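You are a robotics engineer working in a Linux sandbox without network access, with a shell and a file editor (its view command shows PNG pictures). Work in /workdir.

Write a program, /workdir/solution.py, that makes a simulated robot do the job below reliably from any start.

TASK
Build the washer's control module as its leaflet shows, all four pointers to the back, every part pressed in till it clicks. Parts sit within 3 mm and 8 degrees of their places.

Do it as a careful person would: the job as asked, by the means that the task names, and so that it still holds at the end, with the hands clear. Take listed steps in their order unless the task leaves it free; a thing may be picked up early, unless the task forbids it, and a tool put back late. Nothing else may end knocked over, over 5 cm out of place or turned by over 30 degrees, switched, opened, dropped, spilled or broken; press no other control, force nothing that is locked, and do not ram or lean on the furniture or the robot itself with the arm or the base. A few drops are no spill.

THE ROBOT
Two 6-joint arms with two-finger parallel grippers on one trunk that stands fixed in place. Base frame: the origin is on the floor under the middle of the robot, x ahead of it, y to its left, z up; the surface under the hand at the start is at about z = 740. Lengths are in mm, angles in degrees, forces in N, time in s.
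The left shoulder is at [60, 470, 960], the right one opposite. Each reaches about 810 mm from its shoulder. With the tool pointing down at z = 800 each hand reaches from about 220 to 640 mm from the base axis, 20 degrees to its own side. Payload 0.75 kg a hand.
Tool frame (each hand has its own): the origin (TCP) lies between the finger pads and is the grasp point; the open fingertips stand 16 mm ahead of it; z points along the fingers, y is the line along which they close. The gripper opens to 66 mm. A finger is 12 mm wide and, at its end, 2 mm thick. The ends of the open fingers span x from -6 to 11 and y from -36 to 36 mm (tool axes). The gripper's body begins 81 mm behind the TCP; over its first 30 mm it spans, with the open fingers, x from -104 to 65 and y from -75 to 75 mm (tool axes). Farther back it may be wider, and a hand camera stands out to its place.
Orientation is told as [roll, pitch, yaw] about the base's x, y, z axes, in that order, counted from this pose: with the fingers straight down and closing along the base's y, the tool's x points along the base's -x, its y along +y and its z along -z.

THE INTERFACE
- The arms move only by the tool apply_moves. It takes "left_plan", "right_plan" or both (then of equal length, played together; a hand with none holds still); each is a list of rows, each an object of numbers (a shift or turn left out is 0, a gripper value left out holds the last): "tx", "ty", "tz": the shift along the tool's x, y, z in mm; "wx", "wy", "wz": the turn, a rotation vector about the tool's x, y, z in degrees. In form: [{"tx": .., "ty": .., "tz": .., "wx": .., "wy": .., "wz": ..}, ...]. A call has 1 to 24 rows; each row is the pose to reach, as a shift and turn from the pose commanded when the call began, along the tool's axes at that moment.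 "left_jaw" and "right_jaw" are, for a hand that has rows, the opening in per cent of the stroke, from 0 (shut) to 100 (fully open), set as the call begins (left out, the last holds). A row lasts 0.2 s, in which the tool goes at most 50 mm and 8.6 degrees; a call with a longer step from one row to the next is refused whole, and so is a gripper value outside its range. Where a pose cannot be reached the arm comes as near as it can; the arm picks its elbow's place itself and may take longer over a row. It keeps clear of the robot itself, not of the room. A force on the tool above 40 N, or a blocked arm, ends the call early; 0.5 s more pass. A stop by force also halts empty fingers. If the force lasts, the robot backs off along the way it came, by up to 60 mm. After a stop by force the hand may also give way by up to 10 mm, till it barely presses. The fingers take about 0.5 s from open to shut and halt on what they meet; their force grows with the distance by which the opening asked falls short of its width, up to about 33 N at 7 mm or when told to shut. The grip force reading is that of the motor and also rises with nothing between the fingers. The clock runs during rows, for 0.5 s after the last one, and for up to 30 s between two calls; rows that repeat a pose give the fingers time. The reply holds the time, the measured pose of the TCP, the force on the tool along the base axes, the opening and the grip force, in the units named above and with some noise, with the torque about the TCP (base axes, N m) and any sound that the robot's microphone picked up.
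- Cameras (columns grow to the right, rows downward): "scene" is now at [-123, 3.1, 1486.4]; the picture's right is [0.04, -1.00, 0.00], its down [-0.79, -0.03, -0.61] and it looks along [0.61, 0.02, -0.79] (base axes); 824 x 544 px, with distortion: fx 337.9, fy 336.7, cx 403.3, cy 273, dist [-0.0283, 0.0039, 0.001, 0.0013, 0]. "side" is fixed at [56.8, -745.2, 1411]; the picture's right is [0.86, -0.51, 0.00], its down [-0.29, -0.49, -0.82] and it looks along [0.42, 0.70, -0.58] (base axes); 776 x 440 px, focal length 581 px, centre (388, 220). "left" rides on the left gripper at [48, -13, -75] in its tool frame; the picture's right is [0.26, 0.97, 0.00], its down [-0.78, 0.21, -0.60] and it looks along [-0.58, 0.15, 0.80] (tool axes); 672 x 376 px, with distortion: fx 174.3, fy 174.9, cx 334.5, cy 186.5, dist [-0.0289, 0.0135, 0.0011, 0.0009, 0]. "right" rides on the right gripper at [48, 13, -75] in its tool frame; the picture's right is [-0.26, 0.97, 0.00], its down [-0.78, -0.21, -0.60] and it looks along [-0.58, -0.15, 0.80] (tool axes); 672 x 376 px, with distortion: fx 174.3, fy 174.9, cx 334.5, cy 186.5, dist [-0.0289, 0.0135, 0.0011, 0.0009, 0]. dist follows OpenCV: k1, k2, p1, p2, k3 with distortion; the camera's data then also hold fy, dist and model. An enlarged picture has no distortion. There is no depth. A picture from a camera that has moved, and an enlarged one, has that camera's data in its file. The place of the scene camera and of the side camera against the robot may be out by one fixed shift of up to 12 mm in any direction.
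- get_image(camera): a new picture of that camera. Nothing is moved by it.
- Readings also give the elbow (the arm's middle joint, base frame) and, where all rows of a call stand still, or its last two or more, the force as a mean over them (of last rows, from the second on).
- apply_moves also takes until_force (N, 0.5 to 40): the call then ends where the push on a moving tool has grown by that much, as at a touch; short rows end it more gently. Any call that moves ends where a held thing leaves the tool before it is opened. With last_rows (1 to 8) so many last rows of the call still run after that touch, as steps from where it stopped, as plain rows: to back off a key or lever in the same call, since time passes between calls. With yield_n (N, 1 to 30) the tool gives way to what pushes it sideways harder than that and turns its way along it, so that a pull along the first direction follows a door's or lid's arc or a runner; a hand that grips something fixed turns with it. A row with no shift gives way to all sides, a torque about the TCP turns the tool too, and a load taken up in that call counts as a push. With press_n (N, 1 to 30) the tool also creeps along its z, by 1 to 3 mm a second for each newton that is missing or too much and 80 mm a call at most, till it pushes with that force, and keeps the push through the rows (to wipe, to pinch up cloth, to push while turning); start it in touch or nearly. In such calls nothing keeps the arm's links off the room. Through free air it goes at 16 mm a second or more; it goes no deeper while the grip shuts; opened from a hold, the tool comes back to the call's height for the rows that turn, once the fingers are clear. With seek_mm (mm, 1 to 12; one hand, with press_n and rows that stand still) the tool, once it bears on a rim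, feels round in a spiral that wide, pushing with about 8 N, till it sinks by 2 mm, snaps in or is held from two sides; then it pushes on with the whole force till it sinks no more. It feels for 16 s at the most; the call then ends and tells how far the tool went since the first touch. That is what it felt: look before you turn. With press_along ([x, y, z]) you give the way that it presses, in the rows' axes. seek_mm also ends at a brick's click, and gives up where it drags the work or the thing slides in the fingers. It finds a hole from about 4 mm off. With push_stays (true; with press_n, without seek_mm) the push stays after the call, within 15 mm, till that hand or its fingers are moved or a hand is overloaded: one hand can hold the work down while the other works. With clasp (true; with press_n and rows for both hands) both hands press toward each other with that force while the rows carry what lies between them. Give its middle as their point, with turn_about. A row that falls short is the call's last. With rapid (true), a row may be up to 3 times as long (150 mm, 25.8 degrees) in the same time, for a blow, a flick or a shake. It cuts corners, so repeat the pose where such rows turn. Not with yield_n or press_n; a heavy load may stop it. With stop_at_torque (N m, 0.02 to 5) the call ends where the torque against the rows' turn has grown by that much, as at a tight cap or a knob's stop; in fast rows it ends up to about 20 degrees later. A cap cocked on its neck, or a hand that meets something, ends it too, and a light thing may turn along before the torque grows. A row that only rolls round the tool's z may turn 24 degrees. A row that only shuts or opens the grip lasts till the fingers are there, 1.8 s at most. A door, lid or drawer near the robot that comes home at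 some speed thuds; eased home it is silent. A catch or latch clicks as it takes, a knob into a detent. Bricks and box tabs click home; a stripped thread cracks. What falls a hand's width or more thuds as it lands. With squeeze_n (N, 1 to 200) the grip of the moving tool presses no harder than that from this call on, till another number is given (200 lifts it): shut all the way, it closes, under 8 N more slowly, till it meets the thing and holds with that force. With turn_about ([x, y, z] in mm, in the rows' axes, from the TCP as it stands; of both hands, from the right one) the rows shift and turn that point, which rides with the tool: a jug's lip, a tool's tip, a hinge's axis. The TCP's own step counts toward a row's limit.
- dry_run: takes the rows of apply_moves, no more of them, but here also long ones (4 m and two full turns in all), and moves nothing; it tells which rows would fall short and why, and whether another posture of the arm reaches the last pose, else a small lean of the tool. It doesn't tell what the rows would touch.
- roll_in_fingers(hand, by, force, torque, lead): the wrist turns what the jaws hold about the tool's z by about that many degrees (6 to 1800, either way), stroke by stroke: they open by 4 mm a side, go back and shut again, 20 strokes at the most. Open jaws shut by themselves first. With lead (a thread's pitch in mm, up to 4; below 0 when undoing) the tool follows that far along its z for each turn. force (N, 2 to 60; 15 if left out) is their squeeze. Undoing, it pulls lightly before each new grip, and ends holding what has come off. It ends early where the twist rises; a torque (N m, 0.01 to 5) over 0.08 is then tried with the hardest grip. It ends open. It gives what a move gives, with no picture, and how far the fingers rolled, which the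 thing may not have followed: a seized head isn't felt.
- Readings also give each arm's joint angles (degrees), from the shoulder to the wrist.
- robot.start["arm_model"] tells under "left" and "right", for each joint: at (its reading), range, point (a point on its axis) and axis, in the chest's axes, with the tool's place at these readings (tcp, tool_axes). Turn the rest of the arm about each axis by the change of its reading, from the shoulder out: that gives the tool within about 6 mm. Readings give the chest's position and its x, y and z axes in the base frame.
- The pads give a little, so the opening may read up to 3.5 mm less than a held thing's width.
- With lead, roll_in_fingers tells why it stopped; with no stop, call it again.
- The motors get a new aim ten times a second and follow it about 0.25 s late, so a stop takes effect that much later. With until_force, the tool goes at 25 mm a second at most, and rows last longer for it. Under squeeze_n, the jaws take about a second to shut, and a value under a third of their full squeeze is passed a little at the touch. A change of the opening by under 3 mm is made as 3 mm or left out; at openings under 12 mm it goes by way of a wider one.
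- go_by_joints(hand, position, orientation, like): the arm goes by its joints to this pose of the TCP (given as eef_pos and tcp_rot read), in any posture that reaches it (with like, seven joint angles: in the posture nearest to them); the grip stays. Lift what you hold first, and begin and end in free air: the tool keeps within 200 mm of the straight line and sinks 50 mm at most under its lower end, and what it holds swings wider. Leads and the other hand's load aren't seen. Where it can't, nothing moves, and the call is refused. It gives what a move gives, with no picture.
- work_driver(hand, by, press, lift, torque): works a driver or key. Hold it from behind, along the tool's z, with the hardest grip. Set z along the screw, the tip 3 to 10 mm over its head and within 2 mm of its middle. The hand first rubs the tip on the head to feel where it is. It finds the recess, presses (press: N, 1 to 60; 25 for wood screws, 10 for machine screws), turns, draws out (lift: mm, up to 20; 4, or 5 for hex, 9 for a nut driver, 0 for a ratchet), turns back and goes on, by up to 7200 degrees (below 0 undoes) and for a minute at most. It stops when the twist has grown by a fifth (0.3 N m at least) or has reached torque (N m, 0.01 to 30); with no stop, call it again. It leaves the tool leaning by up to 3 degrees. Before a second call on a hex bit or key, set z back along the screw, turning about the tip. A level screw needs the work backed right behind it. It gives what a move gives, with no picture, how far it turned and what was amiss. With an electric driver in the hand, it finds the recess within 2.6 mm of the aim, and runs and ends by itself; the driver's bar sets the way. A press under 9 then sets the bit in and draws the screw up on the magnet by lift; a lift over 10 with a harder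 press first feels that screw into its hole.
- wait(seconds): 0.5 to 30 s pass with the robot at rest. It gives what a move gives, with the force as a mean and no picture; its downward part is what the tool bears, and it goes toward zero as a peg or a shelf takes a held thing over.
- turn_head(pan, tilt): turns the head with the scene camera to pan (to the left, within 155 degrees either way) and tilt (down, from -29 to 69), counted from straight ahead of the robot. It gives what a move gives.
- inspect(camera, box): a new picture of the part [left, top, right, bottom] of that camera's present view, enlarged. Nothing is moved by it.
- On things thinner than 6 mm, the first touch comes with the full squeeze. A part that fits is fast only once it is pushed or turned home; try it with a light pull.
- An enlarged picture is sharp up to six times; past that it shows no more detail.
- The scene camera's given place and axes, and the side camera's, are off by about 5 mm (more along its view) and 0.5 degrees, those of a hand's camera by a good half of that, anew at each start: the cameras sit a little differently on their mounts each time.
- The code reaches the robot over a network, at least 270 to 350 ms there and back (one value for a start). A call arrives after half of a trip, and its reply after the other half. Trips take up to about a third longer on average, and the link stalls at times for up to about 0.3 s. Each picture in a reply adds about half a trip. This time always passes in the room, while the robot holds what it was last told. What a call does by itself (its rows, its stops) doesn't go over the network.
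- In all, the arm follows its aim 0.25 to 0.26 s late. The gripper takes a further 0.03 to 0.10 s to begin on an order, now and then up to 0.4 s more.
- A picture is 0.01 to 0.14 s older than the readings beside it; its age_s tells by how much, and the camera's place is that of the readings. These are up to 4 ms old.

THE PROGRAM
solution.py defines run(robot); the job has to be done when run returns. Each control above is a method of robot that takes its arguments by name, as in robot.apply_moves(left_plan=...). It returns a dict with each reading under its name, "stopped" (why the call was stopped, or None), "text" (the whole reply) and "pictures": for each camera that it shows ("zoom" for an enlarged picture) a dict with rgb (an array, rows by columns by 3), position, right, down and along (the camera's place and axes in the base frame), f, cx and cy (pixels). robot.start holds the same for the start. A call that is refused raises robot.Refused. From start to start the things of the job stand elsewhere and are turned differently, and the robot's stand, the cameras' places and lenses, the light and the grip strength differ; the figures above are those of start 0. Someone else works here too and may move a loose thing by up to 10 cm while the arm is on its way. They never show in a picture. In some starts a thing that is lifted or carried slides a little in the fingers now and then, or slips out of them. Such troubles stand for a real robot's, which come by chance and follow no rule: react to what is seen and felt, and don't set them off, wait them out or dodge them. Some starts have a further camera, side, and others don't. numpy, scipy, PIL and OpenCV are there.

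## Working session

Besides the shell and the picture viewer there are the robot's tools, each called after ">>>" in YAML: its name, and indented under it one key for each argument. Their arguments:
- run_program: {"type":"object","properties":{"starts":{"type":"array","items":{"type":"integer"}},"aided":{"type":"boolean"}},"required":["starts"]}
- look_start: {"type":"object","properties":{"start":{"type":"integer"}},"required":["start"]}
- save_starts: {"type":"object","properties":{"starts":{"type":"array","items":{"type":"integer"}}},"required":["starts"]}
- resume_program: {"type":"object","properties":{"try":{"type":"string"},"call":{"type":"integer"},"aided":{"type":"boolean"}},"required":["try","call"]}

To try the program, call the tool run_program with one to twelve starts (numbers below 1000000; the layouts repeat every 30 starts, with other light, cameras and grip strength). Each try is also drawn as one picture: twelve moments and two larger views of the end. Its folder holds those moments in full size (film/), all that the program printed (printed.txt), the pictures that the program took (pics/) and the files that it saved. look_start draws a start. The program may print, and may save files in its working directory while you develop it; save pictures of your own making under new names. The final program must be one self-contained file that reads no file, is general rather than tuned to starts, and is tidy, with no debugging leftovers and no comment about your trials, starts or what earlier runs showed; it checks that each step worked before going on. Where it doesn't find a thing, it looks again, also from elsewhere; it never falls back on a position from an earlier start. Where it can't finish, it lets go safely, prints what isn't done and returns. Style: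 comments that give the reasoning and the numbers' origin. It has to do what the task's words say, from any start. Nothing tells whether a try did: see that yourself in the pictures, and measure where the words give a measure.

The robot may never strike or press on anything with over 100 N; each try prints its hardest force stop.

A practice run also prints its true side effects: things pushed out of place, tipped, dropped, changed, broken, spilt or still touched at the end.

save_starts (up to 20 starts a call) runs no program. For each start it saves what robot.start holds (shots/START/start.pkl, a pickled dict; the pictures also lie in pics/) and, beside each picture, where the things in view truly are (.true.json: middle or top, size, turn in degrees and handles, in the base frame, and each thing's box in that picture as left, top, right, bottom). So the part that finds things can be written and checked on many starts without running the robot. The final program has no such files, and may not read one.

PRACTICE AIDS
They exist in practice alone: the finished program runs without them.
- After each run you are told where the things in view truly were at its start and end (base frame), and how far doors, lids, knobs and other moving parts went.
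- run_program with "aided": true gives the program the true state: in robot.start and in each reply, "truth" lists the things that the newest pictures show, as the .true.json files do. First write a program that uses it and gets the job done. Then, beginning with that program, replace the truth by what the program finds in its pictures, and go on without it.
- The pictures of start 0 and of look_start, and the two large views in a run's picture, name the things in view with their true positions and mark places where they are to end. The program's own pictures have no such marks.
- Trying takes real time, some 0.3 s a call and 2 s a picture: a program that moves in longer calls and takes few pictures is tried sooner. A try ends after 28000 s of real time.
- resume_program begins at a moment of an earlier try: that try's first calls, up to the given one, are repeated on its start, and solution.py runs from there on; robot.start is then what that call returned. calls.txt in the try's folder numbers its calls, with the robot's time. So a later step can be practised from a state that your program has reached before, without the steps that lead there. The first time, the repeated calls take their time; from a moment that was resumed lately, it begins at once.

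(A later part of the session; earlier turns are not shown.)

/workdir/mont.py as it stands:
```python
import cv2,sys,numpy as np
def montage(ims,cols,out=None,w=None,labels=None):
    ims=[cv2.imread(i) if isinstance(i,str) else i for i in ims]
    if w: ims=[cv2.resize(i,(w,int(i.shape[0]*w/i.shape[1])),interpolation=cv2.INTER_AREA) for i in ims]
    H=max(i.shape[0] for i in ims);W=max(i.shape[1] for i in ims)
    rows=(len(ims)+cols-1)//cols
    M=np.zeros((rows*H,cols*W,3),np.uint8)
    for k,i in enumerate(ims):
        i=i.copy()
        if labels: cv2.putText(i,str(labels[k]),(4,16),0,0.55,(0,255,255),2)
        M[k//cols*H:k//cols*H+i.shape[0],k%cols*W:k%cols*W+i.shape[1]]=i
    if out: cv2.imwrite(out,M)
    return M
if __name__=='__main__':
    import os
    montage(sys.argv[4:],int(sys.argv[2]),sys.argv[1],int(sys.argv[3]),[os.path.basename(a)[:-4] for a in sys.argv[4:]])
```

```bash
cd /workdir && for s in 9 11 14; do echo == $s; grep -v "   settle" runs/019_start$s/log.txt | tail -n +6 | cut -c1-150; done
```

```text
== 9
missing {}
plan blue relay left 7.0 lean 40 50 tip [ 0.   0.  16.5] 20.0
hover 0.91 [-0.85 -0.62 -0.1   0.02 -0.3   0.32]
at True True [0.08 0.55 0.19]
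60 shut F [ 4. -3.  1.]
held 0.94 vs last [ 0.08 -0.41  0.11 -0.28  0.46  0.21] vs square [ 0.09 -0.04  0.22] open 18.5
held2 0.89 vs last [ 0.98  0.1   0.36  0.31 -1.43 -0.17] vs square [0.19 0.27 0.05] open 18.5
carrier 0.89 [-0.04 -0.08  0.21 -0.14 -0.07 -0.04]
above True [ 0.21  0.49 11.39 -0.09 -0.33  0.35]
74 down 7 [-0.48  0.34  7.58] F [ 1. -1.  3.]
75 down 5 [-0.57  0.31  7.09] F [-1. -0.  4.]
BLOCKED
77 press 4 [-0.46  0.25  6.79] F [ 1. -2.  8.]
78 press 8 [-0.5   0.27  6.69] F [ 1. -2. 12.]
79 press 12 [ 0.22 -0.19  5.58] F [ 4. -2. 12.]
80 press 16 [ 1.08 -0.22  4.77] F [ 6. -4. 13.]
81 press 19 [ 1.53 -0.45  4.46] F [ 7. -2. 17.]
82 press 22 [ 1.8  -0.54  4.06] F [ 6. -4. 19.]
pressed 0.88 vs last [-1.21 -0.25 -0.52 -0.01 -1.49  0.11] vs square [-0.06  0.26  0.15] open 18.5
[ 0.9  -0.76  3.25  0.04 -1.37 -0.39]
85 open F [-0. -1. -0.]
seated 0.86 [ 0.07  0.2   2.86 -0.22  4.3   0.43]
91 poke 4 [-0.65  1.21  2.2 ] F [0. 0. 6.]
92 poke 8 [-0.4   0.77  1.82] F [ 1. -0. 12.]
93 poke 12 [-0.04  1.13  1.74] F [ 1. -1. 15.]
94 poke 16 [0.95 0.48 1.31] F [ 1. -1. 19.]
95 poke 20 [ 2.81 -0.09  0.03] F [ 5. -2. 20.]
96 poke 24 [ 3.08 -0.28  0.05] F [10. -4. 22.]
97 poke 28 [ 3.25 -0.35 -0.04] F [11. -4. 25.]
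98 poke 32 [ 3.72 -0.55 -0.01] F [11. -4. 28.]
seated 0.39 [ 2.34 -1.13  1.96 -2.76  0.2   0.1 ]
plan blue relay left 4.1 lean 45 45 tip [ 0.    0.   14.33] 20.0
hover 0.84 [-0.33  0.18 -0.83  0.28 -0.12 -0.28]
at True True [ 1.12 -0.16  0.  ]
111 shut F [ 3. -0.  1.]
held 0.98 vs last [ 0.36  0.81  0.65 -0.23 -0.54 -0.22] vs square [ 0.07 -0.05  0.01] open 18.5
held2 0.95 vs last [ 0.27 -0.01  1.64  0.04  1.25  0.1 ] vs square [ 0.06 -0.    0.11] open 18.5
carrier 0.73 [ 0.04 -1.32 -0.06 -0.35 -0.09 -0.19]
above False [ 0.12  1.27 10.54  0.25  0.16  0.26]
125 down 7 [0.02 1.19 8.63] F [-3.  2.  6.]
BLOCKED
127 press 4 [-0.41  1.32  8.63] F [ 1. -1.  8.]
128 press 8 [-0.33  1.17  8.53] F [ 4. -2. 12.]
129 press 12 [0.   0.95 8.53] F [ 2. -0. 14.]
130 press 16 [0.06 0.85 8.43] F [ 4. -4. 18.]
131 press 19 [0.39 0.52 8.33] F [ 3.  0. 20.]
132 press 22 [0.47 0.41 8.23] F [ 6. -4. 23.]
pressed 0.94 vs last [-0.49  0.02  0.27  0.03  1.6   0.05] vs square [0.07 0.02 0.15] open 18.5
[-0.02  1.1   8.7   0.21  2.13 -0.  ]
135 open F [-0. -1. -0.]
seated 0.75 [-0.07 -0.21  6.81  1.62  0.21  3.12]
plan green key right 4.7 lean 35 55 tip [0.  0.  5.5] 18.0
hover 0.85 [ 0.05 -0.6   0.21  0.75  1.2   0.8 ]
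at True True [ 1.2  -0.21 -0.01]
148 shut F [ 1.  0. -0.]
held 0.77 vs last [-0.15 -2.01 -0.3   0.19  0.2   0.35] vs square [ 0.08  0.12 -0.01] open 16.6
held2 0.96 vs last [-4.25  0.43 -0.22  0.02 -1.89 -0.01] vs square [ 0.5   0.14 -0.02] open 16.6
carrier 0.94 [-0.58 -0.46 -0.44 -0.03 -0.07 -0.12]
above False [ 0.05  0.25  8.87 -0.16  0.12 -0.07]
161 down 6 [-0.89  0.05  6.59] F [-4. -3.  4.]
162 down 4 [-1.73 -0.86  6.45] F [-1.  1.  6.]
BLOCKED
164 press 4 [-1.72 -0.88  6.35] F [ 2.  2. 10.]
165 press 8 [-1.76 -0.9   6.47] F [ 3.  0. 11.]
166 press 12 [-1.49 -0.64  6.49] F [ 4.  2. 13.]
167 press 16 [-0.94 -0.38  6.62] F [ 3.  2. 18.]
168 press 19 [-0.78 -0.48  6.64] F [ 4.  2. 18.]
169 press 22 [-0.55  0.07  6.58] F [ 7.  3. 20.]
pressed 0.96 vs last [-0.87 -0.01 -0.03  0.04 -0.02 -0.02] vs square [ 0.49  0.18 -0.04] open 16.6
[-1.53 -0.15  6.56 -0.31  1.07  0.48]
172 open F [-0. -1. -1.]
seated 0.61 [-1.27  0.83 -0.53 -2.4  -1.31  0.77]
180 poke 4 [ 3.65  1.17 -5.4 ] F [1. 1. 1.]
181 poke 8 [ 5.33  2.15 -8.71] F [3. 1. 8.]
182 poke 12 [ 5.43  3.06 -9.47] F [ 4.  2. 12.]
183 poke 16 [ 5.78  3.59 -9.64] F [ 5.  2. 17.]
184 poke 20 [ 5.87  3.52 -9.75] F [ 5.  3. 20.]
185 poke 24 [ 5.93  3.32 -9.55] F [ 8.  5. 20.]
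186 poke 28 [ 6.2   3.47 -9.64] F [ 9.  6. 24.]
187 poke 32 [ 6.4   3.58 -9.64] F [10.  5. 26.]
seated 0.51 [ 3.5   0.03  7.34 -1.02  5.63 -0.01]
plan yellow key right 6.7 lean 45 45 tip [3.  0.  5.5] 18.0
hover 0.8 [ 0.39 -0.67 -0.11 -0.79  0.52  0.06]
at True True [-0.12  0.13  0.36]
200 shut F [ 1.  0. -0.]
held 0.94 vs last [-0.16  1.2   2.57  0.02  5.44 -0.23] vs square [0.66 0.03 0.11] open 16.6
held2 0.95 vs last [ 0.05  0.08  0.35 -0.02 -0.88  0.06] vs square [0.74 0.01 0.17] open 16.6
carrier 0.48 [ 0.18 -0.7   0.28  0.07  0.28 -0.91]
above True [ 0.25  0.02  9.53 -0.06  0.03 -0.1 ]
208 down 6 [-0.76 -0.35  9.15] F [-6. -3.  6.]
BLOCKED
210 press 4 [-1.17 -0.5   9.15] F [3. 1. 7.]
211 press 8 [-0.56 -0.32  8.94] F [ 1.  1. 13.]
212 press 12 [-0.25 -0.21  8.73] F [ 2. -0. 16.]
213 press 16 [0.16 0.01 8.52] F [ 3.  1. 18.]
214 press 19 [ 1.39 -0.04  7.78] F [ 2.  1. 20.]
215 press 22 [ 13.2    3.76 -12.26] F [-1.  1.  8.]
pressed 0.44 vs last [-0.97 -0.75  0.78 -0.02  2.39 -0.18] vs square [-0.01 -0.01 -0.01] open 16.6
[ 12.92   3.43 -12.16   1.08   0.18  -0.16]
218 open F [1. 1. 0.]
seated 0.56 [ 1.04 -0.24  4.72  0.22 -5.64  1.43]
== 11
missing {'display': 1}
plan green key right 3.2 lean 50 40 tip [0.  0.  5.5] 18.0
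hover 0.98 [ 0.23 -0.28 -0.23 -0.74  1.54  0.32]
at True True [ 0.24  0.31 -0.24]
66 shut F [-0.  1.  0.]
held 1.0 vs last [-0.47  0.54  0.18 -0.04 -0.51 -0.23] vs square [0.   0.01 0.06] open 16.8
held2 0.91 vs last [ 0.3  -0.    0.32 -0.01 -5.48 -0.02] vs square [0.   0.01 0.04] open 16.8
carrier 0.93 [-0.02  0.18  0.15  0.06  0.17  0.03]
above True [ 0.01 -0.42 10.75  0.04 -0.14 -0.07]
75 down 6 [-0.46  0.19  6.09] F [ 0. -1.  3.]
76 down 4 [-0.87 -0.16  5.7 ] F [ 0. -0.  5.]
BLOCKED
78 press 4 [-1.06 -0.39  5.4 ] F [0. 2. 8.]
79 press 8 [0.92 0.26 3.31] F [2. 2. 6.]
80 press 12 [ 3.8   2.44 -0.12] F [ 2.  1. 12.] heard: snap
pressed 0.99 vs last [ 0.22 -0.    0.61 -0.01 -0.67 -0.02] vs square [ 0.   -0.    0.01] open 16.8
[ 4.12  2.33  0.49  0.61 -1.11  0.24]
83 open F [ 0. -0.  0.]
seated 0.48 [ 1.61 -0.05  3.9   0.06 -3.69  0.63]
== 14
missing {}
plan blue relay left 5.2 lean 50 40 tip [ 0.    0.   14.33] 20.0
hover 0.97 [-0.37 -0.03 -1.42  0.42 -1.06  0.05]
at True False [ 0.94 -1.92  3.86]
65 shut F [-1.  2. -4.]
held 0.85 vs last [ 1.21 -4.07 -1.44  0.35  1.    0.02] vs square [ 0.16  0.04 -0.01] open 18.5
held2 0.91 vs last [ 0.35 -0.31  2.26 -0.09  1.3  -0.  ] vs square [-0.15 -0.05 -0.01] open 18.5
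carrier 0.95 [ 0.07 -0.39  0.28  0.08  0.13  0.13]
above False [ 0.84  2.7  11.14  0.58 -0.39  0.43]
79 down 7 [1.39 5.36 9.26] F [-1.  0.  2.]
BLOCKED
81 press 4 [2.94 6.11 8.54] F [0. 3. 8.]
82 press 8 [3.75 6.57 8.46] F [ 1.  3. 10.]
83 press 12 [5.47 6.83 7.93] F [ 2.  3. 13.]
84 press 16 [7.02 7.57 7.68] F [ 2.  3. 14.]
85 press 19 [8.78 7.81 7.44] F [ 3.  2. 17.]
86 press 22 [12.92  7.98  5.24] F [-0.  3. 20.]
pressed 0.82 vs last [0.4  0.08 0.51 0.08 1.25 0.35] vs square [-0.07  0.03  0.33] open 18.5
[14.16  8.57  6.   -0.6  -4.21  1.46]
89 open F [-2.  2. -2.]
seated 0.42 [-0.6  -0.74  1.87  0.59 -2.77  0.5 ]
97 poke 4 [5.58 8.88 0.11] F [-4.  2.  1.]
98 poke 8 [12.95 10.32 -8.22] F [-2.  2.  2.]
99 poke 12 [ 18.53  10.56 -16.  ] F [-2.  3.  6.]
100 poke 16 [ 19.68  10.96 -16.59] F [ 2.  3. 14.]
101 poke 20 [ 21.24  10.82 -17.71] F [ 4.  1. 17.]
102 poke 24 [ 22.64  11.03 -18.11] F [ 6.  3. 21.]
103 poke 28 [ 23.75  11.16 -18.19] F [ 6.  2. 23.]
104 poke 32 [ 24.33  11.26 -18.33] F [ 8.  2. 27.]
seated 0.38 [0.24 0.22 2.97 0.01 0.35 5.97]
plan blue relay left 6.8 lean 40 50 tip [ 0.   0.  16.5] 20.0
hover 0.97 [-0.26 -0.07 -1.05  0.54 -1.23 -0.12]
at False False [ 5.53 -9.   12.62]
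123 shut F [-1.  0. -4.]
held 0.22 vs last [ -0.6  -10.95   0.48  -0.63   0.28   0.86] vs square [ 0.73 -0.03 -0.1 ] open 0.0
held2 0.32 vs last [-1.13 -0.45  1.15  0.02 -0.5   0.08] vs square [ 0.29 -0.01 -0.02] open 0.0
carrier 0.25 [-1.53  0.1  -0.2   0.33  0.03 -0.56]
above False [ 0.64 -0.39 10.17 -0.07 -0.59  0.65]
137 down 7 [1.88 1.29 7.67] F [-2.  1.  4.]
138 down 5 [0.   4.52 7.71] F [-0.  1.  3.]
BLOCKED
140 press 4 [2.69 7.   5.54] F [-1.  2.  6.]
141 press 8 [3.27 6.89 5.2 ] F [ 3.  1. 11.]
142 press 12 [4.62 6.85 4.94] F [ 2.  2. 13.]
143 press 16 [6.18 6.45 4.73] F [ 4.  1. 16.]
144 press 19 [8.46 6.21 4.06] F [ 3.  1. 19.]
145 press 22 [10.77  6.46  3.67] F [ 2.  1. 23.]
pressed 0.22 vs last [-0.64 -0.04 -1.97  0.03 -4.58  0.01] vs square [ 0.25  0.02 -0.01] open 0.0
[ 20.47   5.43 -17.66  -2.61 -11.23   0.88]
148 open F [-2.  2. -0.]
seated 0.36 [ 0.71  0.94  0.13  1.05 -1.78  2.4 ]
156 poke 4 [ 8.17  4.15 -6.77] F [-4.  2.  3.]
157 poke 8 [ 14.93   4.48 -18.47] F [-1.  2.  2.]
158 poke 12 [ 16.05   4.96 -19.94] F [ 0.  2. 13.]
159 poke 16 [ 16.88   5.11 -19.98] F [ 3.  3. 18.]
160 poke 20 [ 17.56   5.12 -20.09] F [ 5.  2. 19.]
161 poke 24 [ 18.02   5.04 -20.48] F [ 5.  1. 22.]
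162 poke 28 [ 18.62   4.95 -20.64] F [ 6.  1. 26.]
163 poke 32 [ 19.22   4.94 -20.6 ] F [ 7.  1. 27.]
seated 0.28 [ 0.25  0.22  5.41 -1.58  0.13  0.4 ]
plan yellow key right 3.1 lean 50 40 tip [0.  0.  5.5] 18.0
hover 0.66 [-0.45  1.25 -1.35 -1.38 -0.17 -0.13]
at True True [-0.02 -0.15 -0.41]
177 shut F [2. 2. 0.]
held 0.99 vs last [ 0.63 -0.35  1.44  0.02 -1.42  0.12] vs square [-0.   -0.02 -0.05] open 16.8
held2 0.99 vs last [-0.43  0.   -2.69  0.01 -4.    0.06] vs square [-0.   -0.    0.01] open 16.8
carrier 0.92 [ 0.18 -0.21  0.35 -0.04  0.18 -0.1 ]
above True [ 0.07 -0.12  9.97 -0.25 -0.36  0.05]
186 down 6 [0.65 0.27 5.21] F [-2. -2.  2.]
187 down 4 [0.63 0.48 3.94] F [-3. -3.  3.]
188 down 2 [0.14 0.25 2.41] F [-4. -3.  5.]
189 down 0 [-0.62 -0.22  1.96] F [-4. -3.  6.]
191 press 4 [-0.73 -0.43  1.66] F [2. 2. 5.]
192 press 8 [0.37 0.09 0.16] F [1. 1. 8.]
193 press 12 [ 1.74  0.92 -2.93] F [ 4.  1. 12.] heard: snap
pressed 0.98 vs last [-0.26  0.   -0.99  0.   -0.64 -0.02] vs square [-0.   -0.   -0.01] open 16.8
[ 1.74  1.14 -3.76  0.15 -0.55  0.03]
196 open F [0. 0. 0.]
seated 0.82 [ 2.35  1.23 -1.74  1.67 -3.64 -0.33]
plan clip left 5.9 lean 39 55 tip [ 0.  2. 10.] 12.0
hover 0.93 [-0.14  0.11  0.09 -0.37  0.11  0.02]
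at False False [ 4.2  -2.94  3.12]
214 shut F [-7.  7.  2.]
held 0.88 vs last [-8.7   4.85  1.03  0.28  1.41  0.09] vs square [4.85 0.27 0.31] open 10.8
held2 0.95 vs last [-0.23  1.7   0.43 -0.04 -0.19 -0.05] vs square [ 1.7  -0.04  0.26] open 10.8
carrier 0.88 [-0.21 -0.16 -0.19  0.    0.17  0.08]
above False [ 1.01 -1.05  9.58  0.18  0.13  0.59]
228 down 6 [ 1.42 -1.05  7.41] F [-8.  6.  3.]
229 down 4 [ 2.55 -1.44  6.9 ] F [ 2. -1. -1.]
BLOCKED
231 press 4 [ 1.95 -1.59  5.23] F [-3.  2.  8.]
232 press 8 [ 1.85 -1.7   4.75] F [-6.  5. 14.]
233 press 12 [ 2.   -1.47  4.94] F [-6.  5. 16.]
234 press 16 [ 1.5  -1.05  2.83] F [-6.  4. 18.]
235 press 19 [ 1.46 -0.09  0.89] F [-1.  0. 18.]
236 press 22 [ 1.37  0.6  -0.49] F [ 2.  0. 22.] heard: snap
pressed 0.71 vs last [ 0.26 -1.43 -0.24  4.71 -0.8  -0.34] vs square [-1.43  4.71 -0.1 ] open 10.8
[ 1.43 -0.75 -0.88  9.39  3.9   2.73]
239 open F [-6.  3.  1.]
seated 0.95 [ 1.47 -0.45  0.62 -2.53 -0.8   3.16]
```

```bash
cd /workdir && ls runs/019_start6/s0*.jpg | tr '\n' ' '; python mont.py tmp/m.png 3 660 runs/019_start0/s01[4-7]*.jpg runs/019_start6/s00[5-8]*.jpg
```

```text
runs/019_start6/s001_hover.jpg runs/019_start6/s002_open.jpg runs/019_start6/s003_held.jpg runs/019_start6/s004_held2.jpg runs/019_start6/s005_carrier.jpg runs/019_start6/s006_down.jpg runs/019_start6/s007_pressed.jpg runs/019_start6/s008_seated.jpg runs/019_start6/s009_seated.jpg runs/019_start6/s010_hover.jpg runs/019_start6/s011_hover.jpg runs/019_start6/s012_open.jpg runs/019_start6/s013_held.jpg runs/019_start6/s014_held2.jpg runs/019_start6/s015_carrier.jpg runs/019_start6/s016_down.jpg runs/019_start6/s017_pressed.jpg runs/019_start6/s018_seated.jpg runs/019_start6/s019_seated.jpg runs/019_start6/s020_hover.jpg 
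```

View /workdir/tmp/m.png

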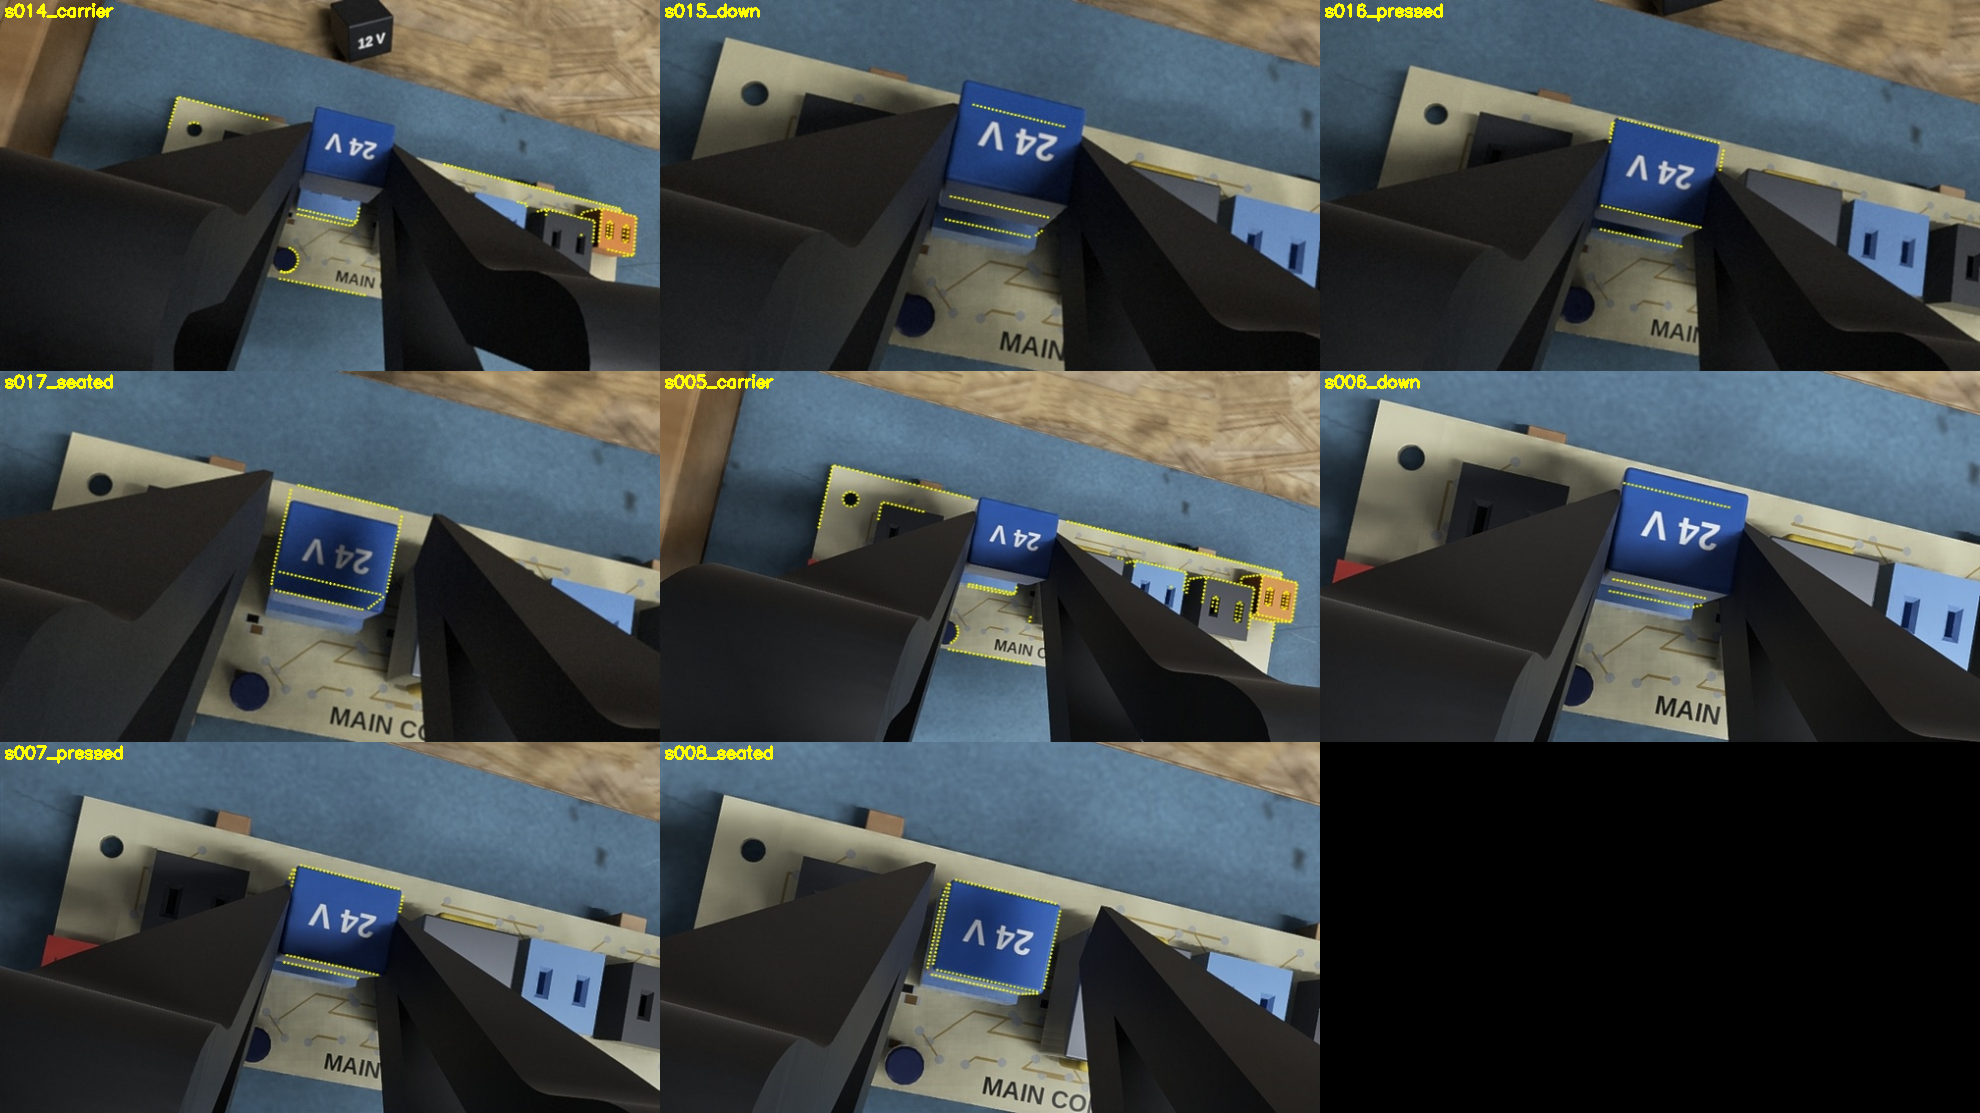

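```bash
cd /workdir && ls runs/003*/pics | head -30; ls runs/00[3-5]*/ | head -60; python - <<'E'
import json,glob
f=sorted(glob.glob('shots/0/pics/*.true.json'))[0]
print(open(f).read()[:2500])
E
```

```text
000_left.json
000_left.png
000_right.json
000_right.png
000_scene.json
000_scene.png
000_side.json
000_side.png
002_scene.json
002_scene.png
003_zoom.json
003_zoom.png
004_zoom.json
004_zoom.png
005_zoom.json
005_zoom.png
006_zoom.json
006_zoom.png
007_zoom.json
007_zoom.png
008_zoom.json
008_zoom.png
009_zoom.json
009_zoom.png
010_zoom.json
010_zoom.png
011_zoom.json
011_zoom.png
013_zoom.json
013_zoom.png
runs/003_start0/:
calls.txt
film
film.png
pics
printed.txt
solution.py

runs/004_start0/:
calls.txt
film
film.png
im001.pkl
im001.png
im002.pkl
im002.png
im003.pkl
im003.png
im004.pkl
im004.png
im005.pkl
im005.png
im006.pkl
im006.png
im007.pkl
im007.png
im008.pkl
im008.png
im009.pkl
im009.png
im010.pkl
im010.png
im011.pkl
im011.png
pics
printed.txt
solution.py

runs/005_start0/:
bk0.pkl
bk0.png
bk1.pkl
bk1.png
calls.txt
clip0.pkl
clip0.png
clip1.pkl
clip1.png
clipb0.pkl
clipb0.png
clipb1.pkl
clipb1.png
dial0.pkl
dial0.png
dial1.pkl
dial1.png
dis0.pkl
dis0.png
dis1.pkl
dis1.png
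{"time_s": 0.0, "things": [{"name": "nylon clip", "centre": [368.0, -73.0, 758.0], "size": [14.0, 26.0, 24.0], "yaw": 99.0, "tilt": 94, "foot_top_z": [750.0, 766.0], "box": [88, 26, 127, 56]}, {"name": "nylon clip", "centre": [350.0, -167.0, 758.0], "size": [14.0, 26.0, 24.0], "yaw": -19.0, "tilt": 94, "foot_top_z": [750.0, 766.0], "box": [-117, -67, -5, -2]}, {"name": "main circuit board", "centre": [556.0, 200.0, 773.0], "size": [176.0, 54.0, 24.0], "yaw": -90.0, "tilt": 0, "foot_top_z": [761.0, 785.0], "box": [260, 169, 343, 199]}, {"name": "knob circuit board", "centre": [556.0, -260.0, 772.0], "size": [176.0, 54.0, 22.0], "yaw": -90.0, "tilt": 0, "foot_top_z": [761.0, 783.0], "box": [-113, 111, -87, 118]}, {"name": "black relay", "centre": [639.0, 232.0, 750.0], "size": [20.0, 16.0, 28.0], "yaw": -58.0, "tilt": 61, "foot_top_z": [736.0, 764.0], "box": [304, 203, 316, 213]}, {"name": "blue relay", "centre": [504.0, 265.0, 759.0], "size": [20.0, 16.0, 28.0], "yaw": 170.0, "tilt": 90, "foot_top_z": [751.0, 767.0], "box": [328, 163, 343, 177]}, {"name": "blue relay", "centre": [490.0, 90.0, 759.0], "size": [20.0, 16.0, 28.0], "yaw": -159.0, "tilt": 90, "foot_top_z": [751.0, 767.0]}, {"name": "black relay", "centre": [435.0, 116.0, 759.0], "size": [20.0, 16.0, 28.0], "yaw": -97.0, "tilt": 90, "foot_top_z": [751.0, 767.0], "box": [254, 113, 268, 131]}, {"name": "jumper plug", "centre": [340.0, 236.0, 757.0], "size": [15.0, 12.0, 22.0], "yaw": -84.0, "tilt": 90, "foot_top_z": [751.0, 763.0], "box": [335, 65, 346, 87]}, {"name": "plug-in fuse", "centre": [372.0, 289.0, 756.0], "size": [15.0, 10.0, 24.0], "yaw": -90.0, "tilt": 90, "foot_top_z": [751.0, 761.0], "box": [361, 98, 372, 114]}, {"name": "cycle dial", "centre": [429.0, -364.0, 760.0], "size": [38.0, 38.0, 19.0], "yaw":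 -112.0, "tilt": 0, "foot_top_z": [751.0, 770.0]}, {"name": "option knob", "centre": [375.0, -219.0, 760.0], "size": [21.0, 21.0, 19.0], "yaw": -175.0, "tilt": 0, "foot_top_z": [751.0, 770.0], "box": [-194, -63, -67, 2]}, {"name": "option knob", "centre": [387.0, -32.0, 760.0], "size": [21.0, 21.0, 19.0], "yaw": -58.0, "tilt": 0, "foot_top_z": [751.0, 770.0], "box": [138, 60, 167, 79]}, {"name": "option knob", "centre": [352.0, -261.0, 760.0], "size": [21.0, 21.0, 19.0], "yaw": 57.0, "tilt": 0, "foot_top_z": [751.0, 770.0]}, {"name": "display module", "centre": [335.0, 53.0, 761.0], "size": [28.0, 20.0, 21.0], "yaw": -4.0, "tilt": 0, "foot_top_z": [751.0, 772.0], "box": [195, 23, 219, 5
```

```bash
cd /workdir && python mont.py tmp/m.png 3 660 runs/019_start0/s009*.jpg runs/019_start11/s00[78]*.jpg $(ls runs/019_start14/s0*seated.jpg | tail -2) $(ls runs/019_start9/s0*seated.jpg | head -4); ls tmp | head -80
```

```text
S.pkl
ba_h.pkl
ba_k.pkl
ba_m.pkl
body.png
body.py
calo.py
col.py
det.py
ev.py
lab.py
m.png
m2.png
mh.png
mk.png
mm.png
o.png
sceneT.pkl
stats.py
tab.py
```

View /workdir/tmp/m.png

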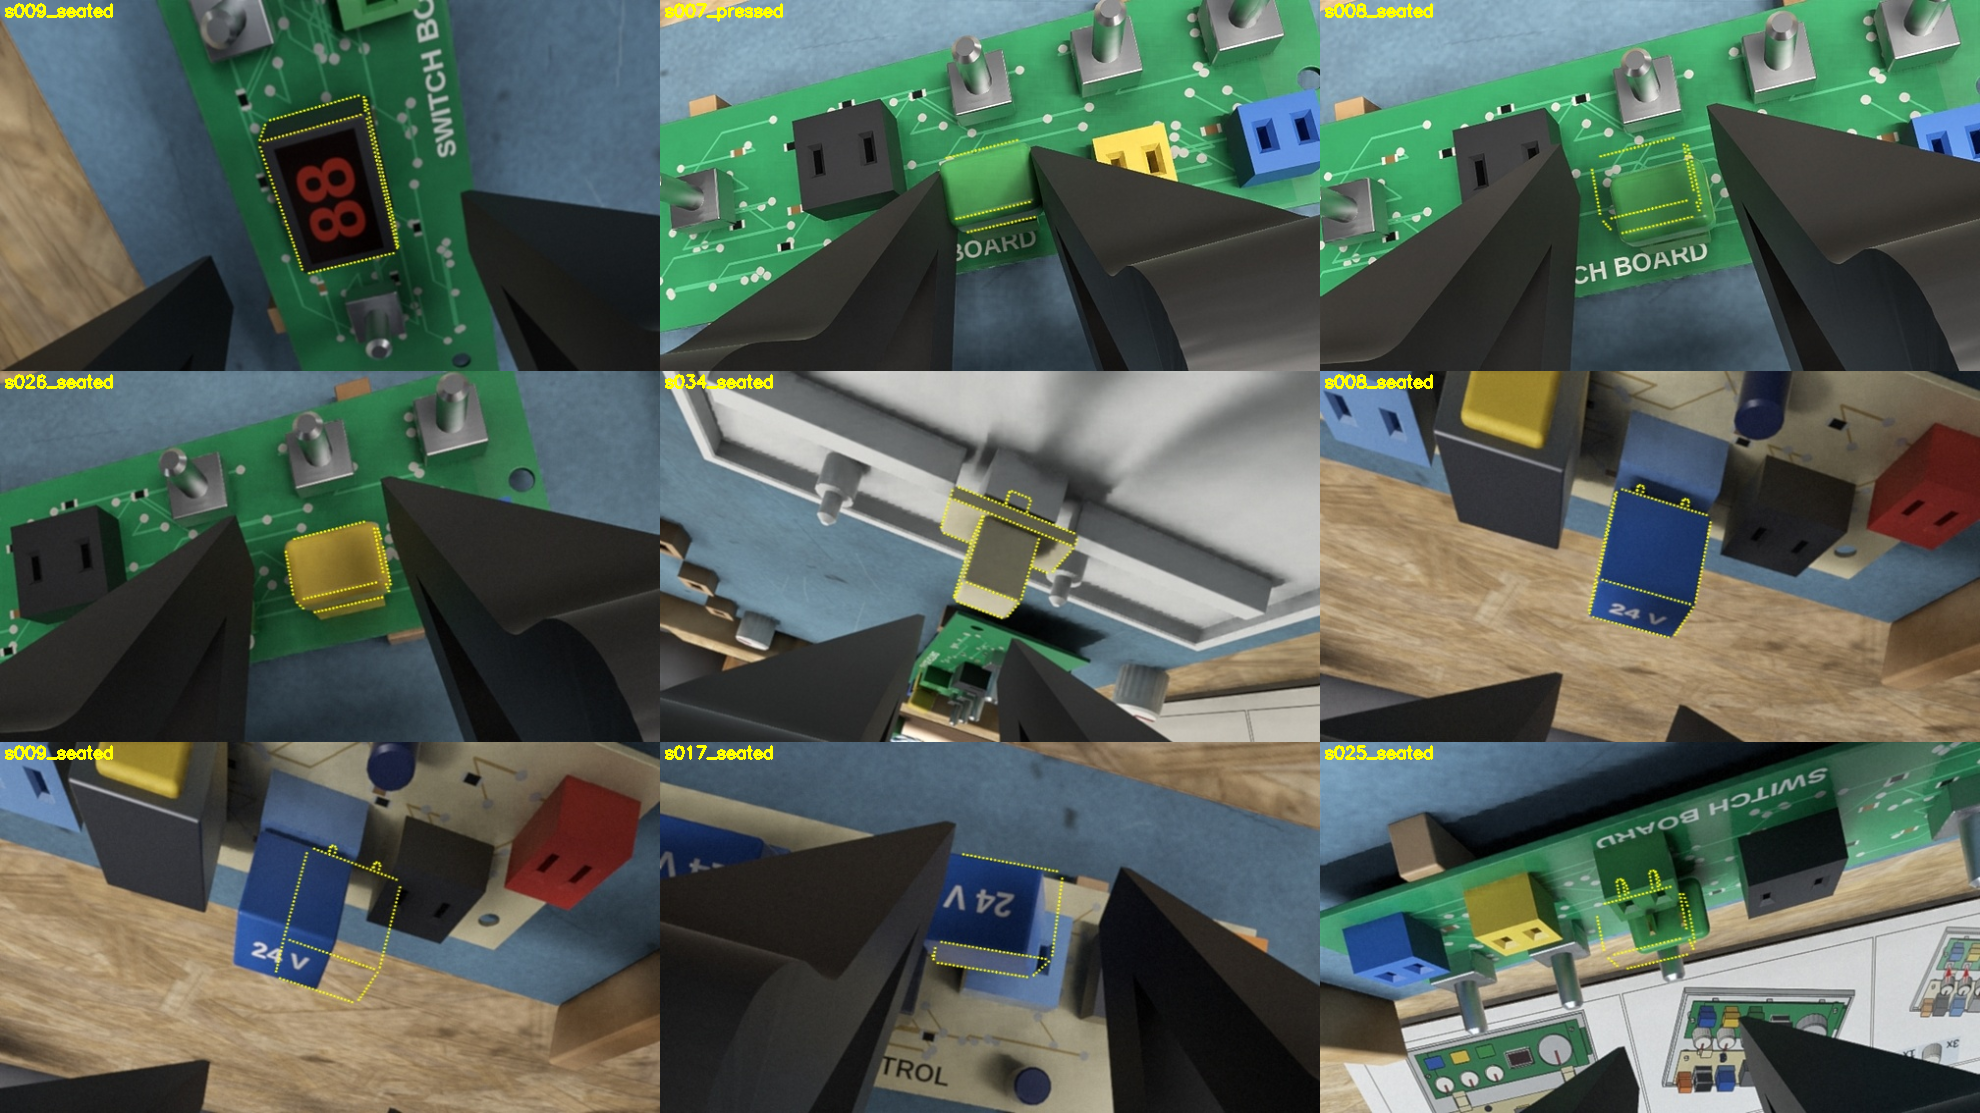

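```bash
cd /workdir && python mont.py tmp/m2.png 4 480 runs/003_start0/pics/*_zoom.png
```

```text
(no output)
```

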